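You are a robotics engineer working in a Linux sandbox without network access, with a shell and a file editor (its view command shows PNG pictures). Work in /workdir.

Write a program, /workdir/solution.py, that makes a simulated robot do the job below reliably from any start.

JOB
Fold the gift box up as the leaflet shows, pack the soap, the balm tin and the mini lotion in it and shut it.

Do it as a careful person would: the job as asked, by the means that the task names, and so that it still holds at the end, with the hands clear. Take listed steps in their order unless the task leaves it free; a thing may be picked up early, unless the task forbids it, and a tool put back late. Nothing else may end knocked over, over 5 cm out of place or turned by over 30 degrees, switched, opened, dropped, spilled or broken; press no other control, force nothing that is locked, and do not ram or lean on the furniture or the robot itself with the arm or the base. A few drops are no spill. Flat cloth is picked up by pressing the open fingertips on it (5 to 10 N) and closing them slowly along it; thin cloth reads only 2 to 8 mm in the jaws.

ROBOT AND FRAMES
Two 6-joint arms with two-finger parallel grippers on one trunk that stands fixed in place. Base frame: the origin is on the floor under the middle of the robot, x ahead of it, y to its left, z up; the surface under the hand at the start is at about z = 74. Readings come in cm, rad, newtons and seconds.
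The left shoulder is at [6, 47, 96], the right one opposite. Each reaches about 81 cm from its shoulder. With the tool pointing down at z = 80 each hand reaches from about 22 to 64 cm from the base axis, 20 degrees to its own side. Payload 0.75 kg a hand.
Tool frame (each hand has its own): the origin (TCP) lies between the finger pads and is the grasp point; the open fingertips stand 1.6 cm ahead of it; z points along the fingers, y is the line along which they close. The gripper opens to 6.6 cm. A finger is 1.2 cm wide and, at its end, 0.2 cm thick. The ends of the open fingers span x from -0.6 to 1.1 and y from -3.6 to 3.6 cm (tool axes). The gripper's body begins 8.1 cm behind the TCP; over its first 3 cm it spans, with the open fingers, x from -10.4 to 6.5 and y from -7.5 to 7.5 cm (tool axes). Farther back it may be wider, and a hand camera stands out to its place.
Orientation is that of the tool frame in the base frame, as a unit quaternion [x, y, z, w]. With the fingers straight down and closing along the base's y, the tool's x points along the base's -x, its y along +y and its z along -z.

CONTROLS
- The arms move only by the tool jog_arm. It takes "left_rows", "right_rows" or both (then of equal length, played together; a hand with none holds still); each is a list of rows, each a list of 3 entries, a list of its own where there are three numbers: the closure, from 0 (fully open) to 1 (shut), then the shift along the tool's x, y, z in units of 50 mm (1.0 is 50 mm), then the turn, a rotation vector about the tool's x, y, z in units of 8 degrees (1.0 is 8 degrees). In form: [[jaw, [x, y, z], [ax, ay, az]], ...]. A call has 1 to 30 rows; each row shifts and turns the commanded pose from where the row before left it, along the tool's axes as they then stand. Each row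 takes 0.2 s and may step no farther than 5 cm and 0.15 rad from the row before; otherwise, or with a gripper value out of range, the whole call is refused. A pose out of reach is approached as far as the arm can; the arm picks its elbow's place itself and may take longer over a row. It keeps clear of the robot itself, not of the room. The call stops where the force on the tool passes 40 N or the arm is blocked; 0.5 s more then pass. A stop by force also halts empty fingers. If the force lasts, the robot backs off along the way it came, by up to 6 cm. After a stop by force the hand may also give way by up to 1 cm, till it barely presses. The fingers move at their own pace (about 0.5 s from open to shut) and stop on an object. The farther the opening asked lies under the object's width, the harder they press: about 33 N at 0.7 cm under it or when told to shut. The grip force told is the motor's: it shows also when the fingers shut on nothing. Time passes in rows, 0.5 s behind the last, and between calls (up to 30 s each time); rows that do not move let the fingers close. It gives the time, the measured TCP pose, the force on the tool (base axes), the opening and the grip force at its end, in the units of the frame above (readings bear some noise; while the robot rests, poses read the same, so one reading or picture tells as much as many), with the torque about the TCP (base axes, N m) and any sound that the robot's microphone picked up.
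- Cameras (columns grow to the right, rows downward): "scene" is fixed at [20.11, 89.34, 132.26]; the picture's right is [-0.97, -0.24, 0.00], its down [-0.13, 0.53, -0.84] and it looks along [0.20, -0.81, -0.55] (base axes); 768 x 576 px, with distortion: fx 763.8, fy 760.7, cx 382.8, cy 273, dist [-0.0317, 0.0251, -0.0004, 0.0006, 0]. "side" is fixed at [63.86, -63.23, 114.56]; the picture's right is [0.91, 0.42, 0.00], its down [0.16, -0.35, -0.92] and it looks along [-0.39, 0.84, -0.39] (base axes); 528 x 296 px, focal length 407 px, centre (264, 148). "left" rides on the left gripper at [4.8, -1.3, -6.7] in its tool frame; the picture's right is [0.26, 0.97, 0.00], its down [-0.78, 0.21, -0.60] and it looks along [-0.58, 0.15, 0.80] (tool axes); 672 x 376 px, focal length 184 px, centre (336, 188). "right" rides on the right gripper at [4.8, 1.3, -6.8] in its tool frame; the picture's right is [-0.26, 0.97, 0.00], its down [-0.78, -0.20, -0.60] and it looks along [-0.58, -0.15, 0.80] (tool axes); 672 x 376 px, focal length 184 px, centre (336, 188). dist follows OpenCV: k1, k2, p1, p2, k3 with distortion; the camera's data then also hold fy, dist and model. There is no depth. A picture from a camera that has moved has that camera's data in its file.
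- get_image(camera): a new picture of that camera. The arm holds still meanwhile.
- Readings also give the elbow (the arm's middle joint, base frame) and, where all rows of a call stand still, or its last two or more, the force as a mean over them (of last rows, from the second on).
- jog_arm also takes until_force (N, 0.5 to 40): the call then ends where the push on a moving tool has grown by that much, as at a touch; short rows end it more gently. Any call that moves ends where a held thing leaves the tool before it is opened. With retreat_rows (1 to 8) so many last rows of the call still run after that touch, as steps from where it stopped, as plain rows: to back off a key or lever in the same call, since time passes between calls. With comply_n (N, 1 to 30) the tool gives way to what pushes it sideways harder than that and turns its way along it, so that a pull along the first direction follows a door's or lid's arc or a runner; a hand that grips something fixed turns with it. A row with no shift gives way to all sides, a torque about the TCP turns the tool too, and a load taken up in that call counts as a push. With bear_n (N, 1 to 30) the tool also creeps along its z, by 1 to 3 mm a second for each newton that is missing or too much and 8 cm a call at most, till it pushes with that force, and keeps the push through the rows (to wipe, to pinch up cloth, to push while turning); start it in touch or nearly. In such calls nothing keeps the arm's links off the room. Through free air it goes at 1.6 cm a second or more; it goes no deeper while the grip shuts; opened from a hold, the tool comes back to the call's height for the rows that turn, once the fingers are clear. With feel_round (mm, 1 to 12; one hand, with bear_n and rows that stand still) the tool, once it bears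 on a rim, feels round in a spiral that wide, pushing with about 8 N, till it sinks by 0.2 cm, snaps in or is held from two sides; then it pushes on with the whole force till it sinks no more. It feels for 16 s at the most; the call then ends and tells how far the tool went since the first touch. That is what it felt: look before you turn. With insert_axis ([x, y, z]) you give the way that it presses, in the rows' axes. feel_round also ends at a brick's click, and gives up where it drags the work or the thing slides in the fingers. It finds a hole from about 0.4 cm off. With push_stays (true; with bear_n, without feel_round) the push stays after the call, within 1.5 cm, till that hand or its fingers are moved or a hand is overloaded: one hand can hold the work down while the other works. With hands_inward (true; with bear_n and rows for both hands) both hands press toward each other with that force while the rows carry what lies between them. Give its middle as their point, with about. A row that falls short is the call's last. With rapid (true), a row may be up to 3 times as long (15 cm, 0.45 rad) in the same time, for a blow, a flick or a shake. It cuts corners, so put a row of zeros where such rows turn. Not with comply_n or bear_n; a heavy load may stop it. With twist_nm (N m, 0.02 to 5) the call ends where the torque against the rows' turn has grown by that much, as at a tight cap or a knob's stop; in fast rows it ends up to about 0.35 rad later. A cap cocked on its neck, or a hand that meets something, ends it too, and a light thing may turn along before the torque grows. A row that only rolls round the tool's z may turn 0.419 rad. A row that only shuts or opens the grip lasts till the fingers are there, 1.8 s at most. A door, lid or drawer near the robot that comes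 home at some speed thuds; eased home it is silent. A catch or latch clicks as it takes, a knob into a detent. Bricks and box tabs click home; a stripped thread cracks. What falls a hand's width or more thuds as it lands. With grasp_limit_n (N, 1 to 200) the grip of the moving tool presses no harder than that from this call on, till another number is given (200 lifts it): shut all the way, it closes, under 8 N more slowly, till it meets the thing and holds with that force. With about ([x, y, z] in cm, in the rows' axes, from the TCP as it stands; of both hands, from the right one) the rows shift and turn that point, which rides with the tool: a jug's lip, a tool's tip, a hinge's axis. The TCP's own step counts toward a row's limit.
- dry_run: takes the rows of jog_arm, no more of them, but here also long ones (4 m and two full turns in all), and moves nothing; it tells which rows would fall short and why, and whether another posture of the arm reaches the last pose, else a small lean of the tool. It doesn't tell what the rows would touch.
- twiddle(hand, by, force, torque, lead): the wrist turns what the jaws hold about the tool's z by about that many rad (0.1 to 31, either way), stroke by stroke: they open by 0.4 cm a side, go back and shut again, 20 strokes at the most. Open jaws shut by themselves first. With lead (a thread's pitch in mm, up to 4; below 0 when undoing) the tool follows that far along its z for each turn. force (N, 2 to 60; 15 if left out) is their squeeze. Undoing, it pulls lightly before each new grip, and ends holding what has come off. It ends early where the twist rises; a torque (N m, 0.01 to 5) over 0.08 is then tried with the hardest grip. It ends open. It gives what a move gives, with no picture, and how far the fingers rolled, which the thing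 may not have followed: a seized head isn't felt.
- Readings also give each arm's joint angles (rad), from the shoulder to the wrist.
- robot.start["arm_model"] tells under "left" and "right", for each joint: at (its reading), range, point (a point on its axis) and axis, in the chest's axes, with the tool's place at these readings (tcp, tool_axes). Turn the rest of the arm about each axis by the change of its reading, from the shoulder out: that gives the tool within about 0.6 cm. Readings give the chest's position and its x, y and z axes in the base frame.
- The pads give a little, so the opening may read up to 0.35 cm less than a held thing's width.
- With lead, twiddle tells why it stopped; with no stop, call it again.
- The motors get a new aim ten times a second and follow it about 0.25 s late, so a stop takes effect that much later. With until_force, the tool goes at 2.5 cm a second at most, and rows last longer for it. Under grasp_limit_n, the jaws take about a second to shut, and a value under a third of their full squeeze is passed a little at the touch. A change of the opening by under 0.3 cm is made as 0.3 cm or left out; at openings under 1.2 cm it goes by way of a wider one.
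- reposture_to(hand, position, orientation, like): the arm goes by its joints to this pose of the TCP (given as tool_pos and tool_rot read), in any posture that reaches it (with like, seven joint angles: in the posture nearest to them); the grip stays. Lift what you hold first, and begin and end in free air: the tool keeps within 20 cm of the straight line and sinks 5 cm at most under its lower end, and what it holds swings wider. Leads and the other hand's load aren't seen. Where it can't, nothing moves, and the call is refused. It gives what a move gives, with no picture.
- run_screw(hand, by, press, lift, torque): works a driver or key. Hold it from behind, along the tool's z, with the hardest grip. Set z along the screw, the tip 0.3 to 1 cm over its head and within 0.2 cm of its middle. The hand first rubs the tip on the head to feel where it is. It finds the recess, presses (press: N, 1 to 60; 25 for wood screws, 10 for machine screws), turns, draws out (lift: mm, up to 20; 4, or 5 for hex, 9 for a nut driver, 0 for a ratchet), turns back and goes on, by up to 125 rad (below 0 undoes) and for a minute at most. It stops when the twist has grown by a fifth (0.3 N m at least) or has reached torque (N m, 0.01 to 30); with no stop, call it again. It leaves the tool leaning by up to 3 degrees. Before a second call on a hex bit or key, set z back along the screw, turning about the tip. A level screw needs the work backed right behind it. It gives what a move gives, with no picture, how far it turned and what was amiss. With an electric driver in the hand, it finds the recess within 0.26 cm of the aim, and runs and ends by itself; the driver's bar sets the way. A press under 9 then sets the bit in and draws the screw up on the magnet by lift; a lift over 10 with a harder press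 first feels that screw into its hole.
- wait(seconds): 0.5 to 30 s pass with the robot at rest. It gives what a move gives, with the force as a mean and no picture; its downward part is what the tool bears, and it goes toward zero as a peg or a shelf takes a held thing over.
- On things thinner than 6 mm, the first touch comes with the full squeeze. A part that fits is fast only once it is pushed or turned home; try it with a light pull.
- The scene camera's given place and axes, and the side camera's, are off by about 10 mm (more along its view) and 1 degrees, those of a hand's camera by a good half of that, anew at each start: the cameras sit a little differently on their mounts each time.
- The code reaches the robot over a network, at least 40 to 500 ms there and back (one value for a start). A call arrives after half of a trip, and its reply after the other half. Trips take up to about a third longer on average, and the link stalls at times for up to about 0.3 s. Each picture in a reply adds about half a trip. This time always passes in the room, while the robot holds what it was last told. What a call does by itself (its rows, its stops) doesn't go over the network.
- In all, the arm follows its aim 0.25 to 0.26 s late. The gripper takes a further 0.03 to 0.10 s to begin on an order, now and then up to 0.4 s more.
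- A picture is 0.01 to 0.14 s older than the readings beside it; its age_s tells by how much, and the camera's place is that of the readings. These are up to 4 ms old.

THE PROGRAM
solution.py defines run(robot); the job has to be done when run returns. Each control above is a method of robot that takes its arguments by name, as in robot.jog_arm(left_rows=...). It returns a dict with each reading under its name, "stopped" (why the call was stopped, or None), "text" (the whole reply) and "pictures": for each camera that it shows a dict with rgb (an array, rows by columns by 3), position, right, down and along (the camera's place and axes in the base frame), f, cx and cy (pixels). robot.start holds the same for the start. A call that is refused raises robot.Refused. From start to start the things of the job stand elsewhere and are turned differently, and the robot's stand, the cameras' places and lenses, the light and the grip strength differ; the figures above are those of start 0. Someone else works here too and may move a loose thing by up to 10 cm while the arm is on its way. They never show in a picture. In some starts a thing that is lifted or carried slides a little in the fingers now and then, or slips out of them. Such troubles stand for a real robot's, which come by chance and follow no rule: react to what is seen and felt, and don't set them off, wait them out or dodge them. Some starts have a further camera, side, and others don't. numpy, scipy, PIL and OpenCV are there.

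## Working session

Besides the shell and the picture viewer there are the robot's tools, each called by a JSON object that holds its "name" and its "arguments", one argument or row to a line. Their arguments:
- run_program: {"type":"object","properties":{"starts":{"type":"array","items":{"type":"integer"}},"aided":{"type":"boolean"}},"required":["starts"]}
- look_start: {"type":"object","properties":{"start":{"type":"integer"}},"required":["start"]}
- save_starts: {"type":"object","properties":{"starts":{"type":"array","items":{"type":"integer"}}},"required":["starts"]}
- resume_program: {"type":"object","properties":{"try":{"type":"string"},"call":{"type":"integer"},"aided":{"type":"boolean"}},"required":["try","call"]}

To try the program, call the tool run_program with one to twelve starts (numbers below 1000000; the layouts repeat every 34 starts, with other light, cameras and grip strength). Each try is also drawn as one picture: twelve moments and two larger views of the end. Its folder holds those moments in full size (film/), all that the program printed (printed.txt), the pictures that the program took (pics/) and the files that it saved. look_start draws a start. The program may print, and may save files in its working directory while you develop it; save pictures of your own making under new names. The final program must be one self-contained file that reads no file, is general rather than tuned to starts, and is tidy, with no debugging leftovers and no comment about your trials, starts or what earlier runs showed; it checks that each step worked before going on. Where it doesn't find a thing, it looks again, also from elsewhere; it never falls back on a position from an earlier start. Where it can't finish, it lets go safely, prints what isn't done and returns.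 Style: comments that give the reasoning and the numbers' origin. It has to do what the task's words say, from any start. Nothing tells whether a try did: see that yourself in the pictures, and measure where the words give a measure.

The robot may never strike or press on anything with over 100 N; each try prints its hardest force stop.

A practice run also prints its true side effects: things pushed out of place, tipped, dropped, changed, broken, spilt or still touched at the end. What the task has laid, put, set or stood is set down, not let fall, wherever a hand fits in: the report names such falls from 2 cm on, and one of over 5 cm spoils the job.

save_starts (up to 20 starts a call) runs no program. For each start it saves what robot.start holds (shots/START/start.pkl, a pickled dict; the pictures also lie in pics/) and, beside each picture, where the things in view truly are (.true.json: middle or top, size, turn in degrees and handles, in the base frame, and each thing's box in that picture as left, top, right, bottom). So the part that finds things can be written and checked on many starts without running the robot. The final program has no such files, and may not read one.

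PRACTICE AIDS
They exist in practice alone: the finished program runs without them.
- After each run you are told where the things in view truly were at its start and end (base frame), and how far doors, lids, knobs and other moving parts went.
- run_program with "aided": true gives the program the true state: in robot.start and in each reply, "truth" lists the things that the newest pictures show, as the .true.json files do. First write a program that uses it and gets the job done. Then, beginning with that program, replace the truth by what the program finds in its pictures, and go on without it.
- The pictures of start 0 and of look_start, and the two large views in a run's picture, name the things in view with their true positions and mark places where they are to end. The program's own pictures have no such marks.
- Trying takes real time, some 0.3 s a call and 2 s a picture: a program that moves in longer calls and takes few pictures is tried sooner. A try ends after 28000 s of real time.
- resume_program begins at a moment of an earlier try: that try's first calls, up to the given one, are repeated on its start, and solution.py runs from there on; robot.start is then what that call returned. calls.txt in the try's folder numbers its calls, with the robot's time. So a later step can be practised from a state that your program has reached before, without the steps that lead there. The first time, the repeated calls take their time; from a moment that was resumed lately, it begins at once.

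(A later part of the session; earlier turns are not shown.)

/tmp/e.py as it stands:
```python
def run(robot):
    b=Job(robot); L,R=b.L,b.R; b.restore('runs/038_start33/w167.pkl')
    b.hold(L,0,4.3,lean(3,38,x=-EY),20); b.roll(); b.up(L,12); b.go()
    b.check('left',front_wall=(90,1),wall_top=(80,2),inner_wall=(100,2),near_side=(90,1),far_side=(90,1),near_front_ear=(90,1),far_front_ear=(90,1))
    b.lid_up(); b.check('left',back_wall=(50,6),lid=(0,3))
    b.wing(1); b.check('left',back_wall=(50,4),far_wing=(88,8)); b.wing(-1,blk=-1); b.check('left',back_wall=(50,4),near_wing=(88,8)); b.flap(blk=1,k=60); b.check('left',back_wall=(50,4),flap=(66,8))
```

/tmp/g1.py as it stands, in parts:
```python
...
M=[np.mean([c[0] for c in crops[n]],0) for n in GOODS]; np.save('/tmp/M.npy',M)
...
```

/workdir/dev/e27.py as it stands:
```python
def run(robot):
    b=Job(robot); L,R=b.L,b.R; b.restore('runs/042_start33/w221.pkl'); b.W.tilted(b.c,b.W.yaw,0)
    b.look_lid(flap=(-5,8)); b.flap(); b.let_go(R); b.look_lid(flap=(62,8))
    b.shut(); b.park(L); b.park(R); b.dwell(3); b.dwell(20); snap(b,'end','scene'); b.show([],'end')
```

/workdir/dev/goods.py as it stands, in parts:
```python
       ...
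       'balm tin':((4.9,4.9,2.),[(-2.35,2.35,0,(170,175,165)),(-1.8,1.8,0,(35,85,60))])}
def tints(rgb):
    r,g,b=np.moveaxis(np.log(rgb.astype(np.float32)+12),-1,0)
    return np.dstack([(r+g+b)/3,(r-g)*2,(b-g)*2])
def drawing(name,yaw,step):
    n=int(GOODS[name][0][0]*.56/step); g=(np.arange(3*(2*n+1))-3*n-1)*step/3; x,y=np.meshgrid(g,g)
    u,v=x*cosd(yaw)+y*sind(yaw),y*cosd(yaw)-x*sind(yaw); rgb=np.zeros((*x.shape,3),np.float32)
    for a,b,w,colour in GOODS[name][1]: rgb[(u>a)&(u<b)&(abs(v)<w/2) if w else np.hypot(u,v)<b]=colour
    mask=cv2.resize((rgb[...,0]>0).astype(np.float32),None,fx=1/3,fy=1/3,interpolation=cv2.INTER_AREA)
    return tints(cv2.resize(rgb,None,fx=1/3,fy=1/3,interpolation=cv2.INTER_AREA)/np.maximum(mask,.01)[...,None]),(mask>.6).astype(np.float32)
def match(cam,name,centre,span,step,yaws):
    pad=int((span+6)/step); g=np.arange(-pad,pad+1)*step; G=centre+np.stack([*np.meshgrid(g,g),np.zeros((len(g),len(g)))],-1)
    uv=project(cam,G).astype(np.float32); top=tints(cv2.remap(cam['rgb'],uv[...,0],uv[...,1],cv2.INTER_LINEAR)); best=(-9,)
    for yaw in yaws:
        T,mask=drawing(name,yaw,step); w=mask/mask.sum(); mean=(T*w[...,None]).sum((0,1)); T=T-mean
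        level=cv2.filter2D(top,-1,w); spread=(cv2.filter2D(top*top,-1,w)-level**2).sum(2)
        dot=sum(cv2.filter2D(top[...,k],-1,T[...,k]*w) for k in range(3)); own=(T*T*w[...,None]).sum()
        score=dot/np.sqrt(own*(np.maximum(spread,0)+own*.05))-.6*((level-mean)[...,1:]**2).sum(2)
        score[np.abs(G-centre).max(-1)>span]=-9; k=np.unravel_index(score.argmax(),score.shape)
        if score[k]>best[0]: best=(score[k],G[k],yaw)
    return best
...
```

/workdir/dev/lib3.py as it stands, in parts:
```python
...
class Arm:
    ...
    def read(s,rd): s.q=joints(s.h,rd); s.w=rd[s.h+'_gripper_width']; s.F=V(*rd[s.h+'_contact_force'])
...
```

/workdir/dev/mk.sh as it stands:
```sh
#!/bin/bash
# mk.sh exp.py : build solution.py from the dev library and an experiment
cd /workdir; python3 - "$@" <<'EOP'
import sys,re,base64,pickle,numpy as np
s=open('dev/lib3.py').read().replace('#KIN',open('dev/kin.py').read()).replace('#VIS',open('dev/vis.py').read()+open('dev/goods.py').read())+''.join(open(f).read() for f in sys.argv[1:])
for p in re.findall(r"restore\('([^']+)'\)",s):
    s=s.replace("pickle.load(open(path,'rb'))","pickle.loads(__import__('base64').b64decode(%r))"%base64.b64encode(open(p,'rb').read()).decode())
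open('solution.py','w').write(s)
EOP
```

```bash
cd /workdir; sed -i "s/sc>.45/sc>.25/" /tmp/g1.py; python3 /tmp/g1.py 2 2>&1 | cut -c1-200 | tail -4; python3 -c "
import numpy as np; M=np.load('/tmp/M.npy'); np.set_printoptions(linewidth=200)
for m in M: print(m[60,::5].round().astype(int).T)"
```

```text
mini lotion 19 [0.29 0.36 0.41] 2.1372568951838895 0s:0.32 0r:0.36 2s:0.01! 2r:0.23 4s:0.44 4r:0.39 6s:0.40 6r:0.24 8s:0.34 8r:0.42 10s:0.02 10r:0.36 12s:0.24 12r:0.29 14s:0.24 14r:0.39 16s:(0.14) 16r
soap 30 [0.5  0.66 0.73] 1.703346379597787 0s:0.21! 0r:0.50 8s:0.46 10s:(0.27) 18s:0.29! 20r:0.40 22s:0.30! 24s:0.50
balm tin 31 [0.47 0.63 0.71] 22.40786430997928 8s:0.53 10s:-0.01! 14s:0.37 16s:0.42 18s:0.01! 20s:0.47 24s:0.52 24r:0.51 30r:0.17 32s:0.36
57.274614572525024
[[114 110 136 192 200 215 219 211 201 218 223 217 214 219 222 217 213 204 206 220 214 216 195 128 116]
 [109 100  99 125 147 198 208 198 188 208 206 171 183 210 213 205 199 151 161 202 201 203 183 118 107]
 [ 84  75  62  69 101 172 184 174 164 185 177 122 142 184 189 182 174 104 121 176 176 179 159  93  82]]
[[124 124 122 117 116 168 180 213 211 211 211 210 210 209 209 208 208 206 174 166 101 104 106 108 111]
 [121 119 115 109 102 138 149 200 203 203 202 202 201 201 201 199 199 192 143 134  83  89  92  97 102]
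 [ 96  93  90  86  85 139 150 180 177 178 178 177 177 176 176 174 174 173 145 137  71  71  72  76  80]]
[[128 130 130 126 122 116 108 120 155  50  54  90  56  89  52  52 124 129 135 133 132 124 117 106  98]
 [114 115 116 112 109 103  96 113 159  77  83 114  82 113  81  77 125 117 119 119 118 112 107  96  85]
 [ 87  87  88  85  83  78  74  97 147  58  63  93  61  92  60  58 108  91  90  89  90  86  82  74  66]]
```

View /workdir/pics/s.png

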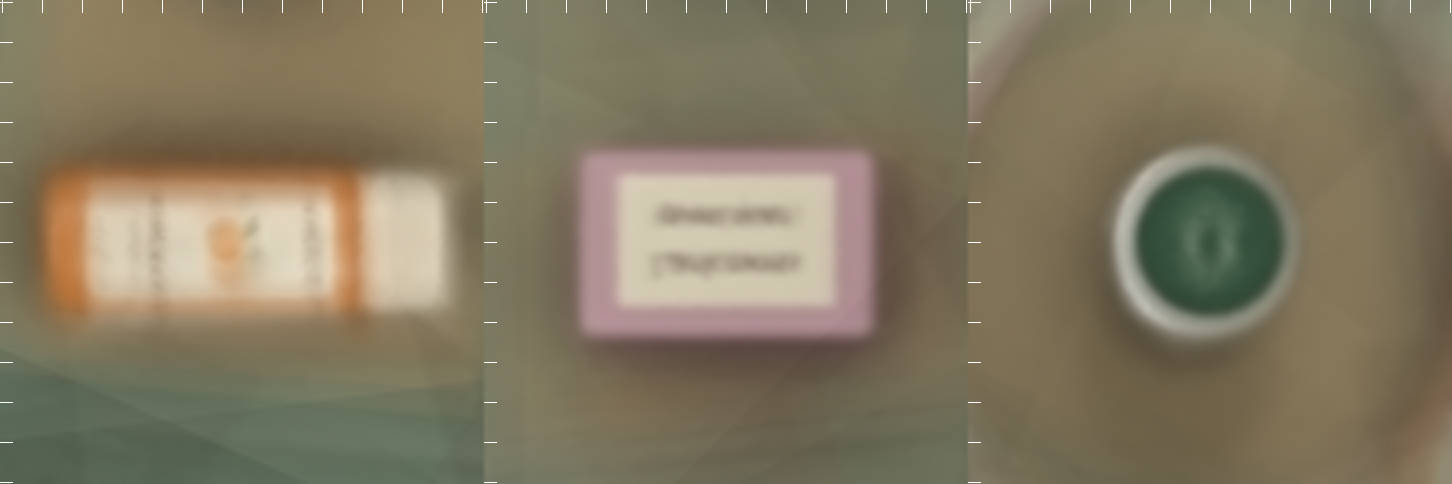

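```bash
cd /workdir; python3 - <<'E'
p='dev/goods.py'; s=open(p).read()
i=s.index('def tints')
s="""GOODS={'mini lotion':((10.1,3.8,2.2),[(-4.95,3,3.6,(195,120,62)),(3,5,3.4,(214,202,177)),(-3.85,2.3,2.7,(216,206,182)),(-.8,0,1.4,(217,168,120))]),
       'soap':((7.5,4.8,2.2),[(-3.65,3.65,4.6,(178,142,150)),(-2.75,2.75,3.35,(207,199,175))]),
       'balm tin':((4.9,4.9,2.),[(0,2.35,0,(150,152,135)),(0,1.87,0,(58,86,65))])}
"""+s[i:]
s=s.replace("""    return tints(cv2.resize(rgb,None,fx=1/3,fy=1/3,interpolation=cv2.INTER_AREA)/np.maximum(mask,.01)[...,None]),(mask>.6).astype(np.float32)""",
"""    soft=lambda a:cv2.GaussianBlur(a,(0,0),.14/step)
    return tints(soft(cv2.resize(rgb,None,fx=1/3,fy=1/3,interpolation=cv2.INTER_AREA))/np.maximum(soft(mask),.01)[...,None]),(mask>.6).astype(np.float32)""")
s=s.replace("-.6*((level","-.4*((level")
open(p,'w').write(s)
E
dev/mk.sh dev/p7.py dev/e27.py; sed -i "s/sc>.25/sc>.5/;s/sc<.55/sc<.6/" /tmp/g1.py; python3 /tmp/g1.py 1 2>&1 | cut -c1-600 | tail -4
```

```text
mini lotion 58 [0.65 0.73 0.8 ] 1.8449887135565382 0s:0.60 2s:0.32 3r:0.58 10s:0.44 11s:0.57 11r:0.36 14s:0.59 16s:(0.38) 18s:(0.34) 20s:0.34! 20r:0.32! 25r:0.38! 26r:0.38 29r:0.40!
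soap 60 [0.71 0.83 0.88] 1.8477463750922816 0s:0.33! 5s:0.41! 10s:(0.41) 11r:0.55 18s:0.44! 20r:0.52 21s:(0.39) 22s:0.45! 29s:(0.44) 29r:0.26!
balm tin 62 [0.79 0.87 0.89] 24.052692113749647 1s:0.56 5s:0.36 9s:0.35! 10s:0.27! 14s:0.55 18s:0.31! 21s:0.50 29r:0.30! 30r:0.44
124.3763439655304
```

```bash
cd /workdir; ls runs/031_start33 | head -20; for e in 17 19 20 21 22 23; do echo "--- e$e"; cat dev/e$e.py; done; dev/lg 200 runs/031_start33 | cut -c1-170 | sed -n 1,45p
```

```text
calls.txt
film
film.png
log.txt
pics
printed.txt
solution.py
w104.pkl
w111.pkl
w118.pkl
w125.pkl
w126.pkl
w77.pkl
w80.pkl
w87.pkl
w90.pkl
w93.pkl
w97.pkl
--- e17
def run(robot):
    b=Job(robot); L,R=b.L,b.R; b.restore('runs/021_start33/w61.pkl'); A=L; u=-EX; Ln=4.76
    L.travel(b.c+b.B@V(-14.5,8,7),b.B@lean(-13,36,x=-EY),TIP,0); b.go()
    def tell(tag):
        t=b.T['near side']; log(tag,b.now(A),A.F@b.B,'ns',t['now'],b.T['near front ear']['now'],b.T['near back ear']['now'],'q',np.degrees(A.q).round(1),b.T['gift box']['centre'],b.T['gift box']['tilt'])
    def trial(lx,ly,F,Fz,steps,Y=0):
        Rm=lean(lx,ly,x=-EY); o=V(-8.65,Y,0); q=o+u*(Ln+.35); log('---',lx,ly,F,Fz,steps)
        b.over(A,q+EZ*.7,Rm,corner(Rm,u),0,z=2.5); b.to(A,q-EZ*.15,F=-EZ*3); b.go(); tell('down')
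        q=b.now(A); way=(q-o)@u-Ln
        b.to(A,q-u*way,F=-u*5-EZ*3,step=.3); b.to(A,q-u*way,F=-u*F-EZ*Fz); b.go(); tell('butt'); A.rebase(); h=b.now(A)-u*Ln
        def arc(a,r,fr,fn,**k): b.to(A,h+u*r*cosd(a)+EZ*(r*sind(a)+.14*(1-cosd(a))),F=u*(-fr*cosd(a)-fn*sind(a))+EZ*(-fr*sind(a)+fn*cosd(a)),**k)
        for grp in steps:
            for a,fn in grp: arc(a,Ln,F,fn,n=1)
            b.go(); tell(str(grp))
        arc(3,Ln,F*.6,0,n=2); arc(3,Ln+1,0,0); b.go(); b.W.moved(.4,1.5); b.W.fold('near side',2,3); b.see('left')
    trial(-15,36,8,2,[[(0,-1)],[(0,0)],[(.5,0)],[(1,.5)],[(2,1)],[(3,1)],[(5,1)],[(8,1.2)]])
    trial(-15,36,8,2,[[(7,1.2),(14,1.2)]])
    b.hold(R,-1,-5,lean(-15,-42,x=-EY),16)
    trial(-15,36,8,2,[[(7,1.2),(14,1.2)]])
    trial(-25,30,8,2,[[(7,1.2),(14,1.2)]])
--- e19
def run(robot):
    b=Job(robot); L,R=b.L,b.R; b.restore('runs/028_start33/w69.pkl')
    L.travel(b.c+b.B@V(-13.5,9,7),b.B@lean(-9,36,x=-EY),TIP,0)
    b.side('near_side',lean(-9,36,x=-EY),-3,2)
    b.hold(R,0,-14,lean(-5,-42,x=-EY),22); b.check('left')
    for sg,e,lx,ly in((-1,1,-10,0),(1,1,15,10),(1,-1,-5,18),(-1,-1,-5,14)):
        b.ear(L,sg,e,lean(lx,ly,x=-EY)); n='far' if sg>0 else 'near'; b.check('left',**{n+'_side':(67,6),n+('_back' if e>0 else '_front')+'_ear':(88,8,0,100)})
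    b.check('scene')
--- e20
def run(robot):
    b=Job(robot); L,R=b.L,b.R; b.restore('runs/031_start33/w126.pkl')
    if not R.force.any(): b.hold(R,0,-14,lean(-5,-35,x=-EY),22)
    b.tilt_front(); b.front_up(); b.shift(L,39,12.5); b.roll()
--- e21
def run(robot):
    b=Job(robot); L,R=b.L,b.R; b.survey()
    q=V(SIDE*8.65,2,1.8); b.grip_wall(q,lean(0,32,x=-EY)); b.to(L,q,F=-EZ*8); b.go('press')
    b.roll(0,DY)
--- e22
def run(robot):
    b=Job(robot); L,R=b.L,b.R; b.restore('runs/031_start33/w97.pkl'); A=L; need=lambda a:.355*(.45*a+14)
    for sg,Rr,y2,plan in((-1,lean(-9,30,x=-EY),2,((105,2),(135,2),(135,5))),(1,lean(12,25,x=-EY),1,((105,2),(135,2),(135,5)))):
        u=EX*sg; arc=wall_arc(b,A,V(sg*8.65,y2,0),u)
        b.over(A,V(sg*11.6,y2,3.3),Rr,corner(Rr,-u,0),1)
        for top,st in plan:
            for a in np.linspace(75,top,6): arc(a,3.9,0,need(a)/3.8*np.clip((a-70)/60,0,1))
            b.go('held')
            arc(105,4,0,2,n=5); b.go()
            for a in range(105-st,59,-st):
                arc(a,4,0,max(0,(a-85)/10),n=1)
                if a in(95,85,75,65): b.go(f' a{a}')
            b.go('   rest')
        arc(62,6.4,0,0); b.up(A,9); b.go()
    b.last=robot.wait(seconds=10); b.upd(b.last); b.show([],'later')
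--- e23
def run(robot):
    b=Job(robot); L,R=b.L,b.R; b.restore('runs/031_start33/w97.pkl')
    for n,sg,Rr,y in(('near_side',-1,lean(-9,30,x=-EY),2),('far_side',1,lean(12,25,x=-EY),1)):
        b.over(L,V(sg*11.6,y,3.3),Rr,corner(Rr,-EX*sg,0),1); b.press(n,Rr,y)
    for sg,e,lx,ly in((-1,1,-10,0),(1,1,15,10),(1,-1,-5,18),(-1,-1,-5,14)):
        b.ear(L,sg,e,lean(lx,ly,x=-EY)); n='far' if sg>0 else 'near'; b.check('left',**{n+'_side':(80,6),n+('_back' if e>0 else '_front')+'_ear':(88,8,0,100)})
    b.tilt_front(); b.check('right',front_wall=(2,6))
#73 butt l -13.4,-3.1,-0.1 e -0.5,-0.1,-0.1 F -13,5,11 w4.8 | -0.0,-0.1,-0.2 fs=70 
#74 butt l -13.2,-3.1,-0.1 e -0.5,-0.1,-0.2 F -12,4,9 w4.1 | 0.2,-0.1,-0.2 fs=70 
#75 lift l -12.8,-3.1,1.9 e -0.0,0.0,0.1 F -11,-0,-3 w4.1 r -0.9,-6.5,0.2 e 0.1,0.1,-0.1 F 5,2,23 | 0.3,-0.2,-0.2 fs=70 ns=24 
#76 free l -13.5,-3.0,1.1 e 0.5,0.1,0.3 F 0,1,-2 r -0.8,-6.5,0.2 e 0.1,0.1,-0.1 F 2,2,24 | 0.4,-0.2,-1.2 fs=70 ns=8 
#77 see left n51 0.96 fs=75 ns=4 | 0.2,0.3,-0.4 fs=70 ns=8
#79 scoop l -9.1,2.3,4.1 e 0.9,0.3,0.6 F -1,-0,-3 | 0.6,0.1,-1.4 fs=70 ns=12 
#80 see left n90 0.96 fs=75 ns=10 | 0.1,-0.0,0.2 fs=70 ns=12
#84 butt l -12.9,-3.1,-0.0 e -0.1,-0.1,-0.1 F -7,1,2 w4.5 | 0.2,-0.0,0.2 fs=70 ns=12 
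#85 lift l -11.8,-3.1,2.2 e 0.7,0.0,0.3 F -7,-3,-2 w4.5 r -0.9,-6.4,0.2 e 0.5,-0.2,-0.1 F 6,-0,22 | 0.2,-0.0,0.2 fs=70 ns=42 
#86 free l -13.7,-3.1,1.1 e 0.1,0.1,0.2 F -0,1,-2 r -0.9,-6.4,0.2 e 0.4,-0.1,-0.1 F -2,-2,23 | 0.2,-0.0,0.2 fs=70 ns=18 
#87 see left n50 0.91 fs=75 ns=5 | 0.1,0.7,0.3 fs=70 ns=18
#89 scoop l -10.0,2.1,3.6 e -0.0,0.1,0.1 F -3,1,-4 | 0.1,0.7,0.3 fs=70 ns=71 
#90 see left n66 0.99 fs=75 ns=74 | 0.1,0.1,0.3 fs=70 ns=71
#91 over l -5.8,2.1,2.7 e 0.0,0.1,0.0 F -6,0,8 w3.0 | 0.1,0.1,0.3 fs=70 ns=136 
#92 rest l -10.3,1.4,9.0 e -0.0,-0.1,0.0 F 1,0,-2 w3.0 | 0.1,0.1,0.3 fs=70 ns=68 
#93 see left n117 0.98 fs=75 ns=71 | 0.1,0.1,0.3 fs=70 ns=68
#96 hold r 0.0,-14.2,0.2 e 0.0,-0.2,-0.1 F -4,-8,32 | 0.1,0.2,0.3 fs=70 ns=68 
#97 see left n122 0.94 fs=75 ns=71 | 0.1,0.0,0.4 fs=70 ns=68
#100 ear80 l -5.3,8.1,3.0 e 0.4,-0.1,0.6 F 4,-0,0 w6.1 | 0.2,0.0,0.4 fs=70 nbe=84 ns=77 
#101 ear120 l -5.9,3.5,2.4 e -0.0,0.1,-0.0 F -1,2,1 w6.0 | 0.2,0.0,0.4 fs=70 nbe=141 ns=70 
#102 pinch l -8.8,3.1,2.6 e 0.2,-0.1,0.2 F 0,-0,-2 w1.3 | 0.2,0.0,0.4 fs=70 nbe=167 ns=73 
#103 rest l -8.7,9.1,8.5 e -0.1,0.1,-0.0 F 0,-0,-2 | 0.2,0.0,0.4 fs=70 ns=65 
#104 see left n114 0.97 fs=74 ns=68 nbe=98 | 0.2,-0.0,0.5 fs=70 ns=65
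#107 ear80 l 5.5,7.4,2.5 e -0.2,-0.8,0.1 F -5,2,1 w6.0 | 0.2,-0.0,0.5 fs=70 ns=65 
#108 ear120 l 5.7,2.5,2.6 e -0.2,-0.9,0.2 F -5,3,1 w6.0 | 0.2,-0.0,0.5 fbe=135 fs=68 ns=65 
#109 pinch l 8.6,2.3,2.4 e -0.4,-0.9,-0.0 F 2,-1,0 w1.5 | 0.0,0.1,0.5 T1 fbe=167 fs=77 ns=65 
#110 rest l 8.6,8.4,8.5 e -0.0,-0.6,0.0 F 0,-0,-2 | 0.0,0.1,0.5 fs=67 ns=65 
#111 see left n151 0.92 fs=70 ns=68 nbe=99 | 0.0,-0.3,0.3 fs=67 ns=65
#114 ear80 l 6.3,-8.5,3.1 e 0.6,-0.3,0.7 F -5,1,7 w6.0 | -1.0,0.0,3.3 ffe=83 ns=65 
#115 ear120 l 6.9,-3.1,2.6 e 1.0,0.3,0.2 F 4,-3,-2 w6.0 | -1.0,0.0,3.3 ffe=153 fs=68 ns=65 
#116 pinch l 9.9,-3.1,3.0 e 0.9,0.1,0.6 F -3,3,9 w1.7 | -1.0,0.0,3.3 ffe=172 fs=57 ns=65 
#117 rest l 9.4,-8.6,8.6 e 0.8,0.4,0.1 F -0,-0,-2 | -1.0,0.0,3.3 fs=57 ns=65 
#118 see left n146 0.88 fs=60 fbe=93 ns=68 nbe=98 | -0.1,-0.0,-0.2 fs=57 ns=65
#121 ear80 l -5.0,-7.9,3.0 e 0.7,0.3,0.6 F 3,-3,1 w6.0 | 0.2,-0.0,-1.2 fs=57 nfe=97 
#122 ear120 l -5.9,-3.4,2.5 e 0.0,0.0,0.1 F 1,-3,-1 w6.0 | 0.2,-0.0,-1.2 fs=57 nfe=142 ns=69 
#123 pinch l -9.0,-3.2,2.6 e 0.0,0.0,0.2 F 1,-3,0 w1.5 | 0.2,-0.0,-1.2 fs=57 nfe=168 ns=73 
#124 rest l -8.5,-8.7,8.5 e 0.1,0.3,0.0 F 1,0,-2 | 0.2,-0.0,-1.2 fs=57 ns=62 
#125 see left n166 0.87 fs=60 fbe=93 ns=65 nbe=98 | 0.1,0.0,-0.2 fs=57 ns=62
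#126 see scene n161 0.89 fs=59 ns=65 nbe=98 | 0.1,0.2,-0.2 fs=57 ns=62
```

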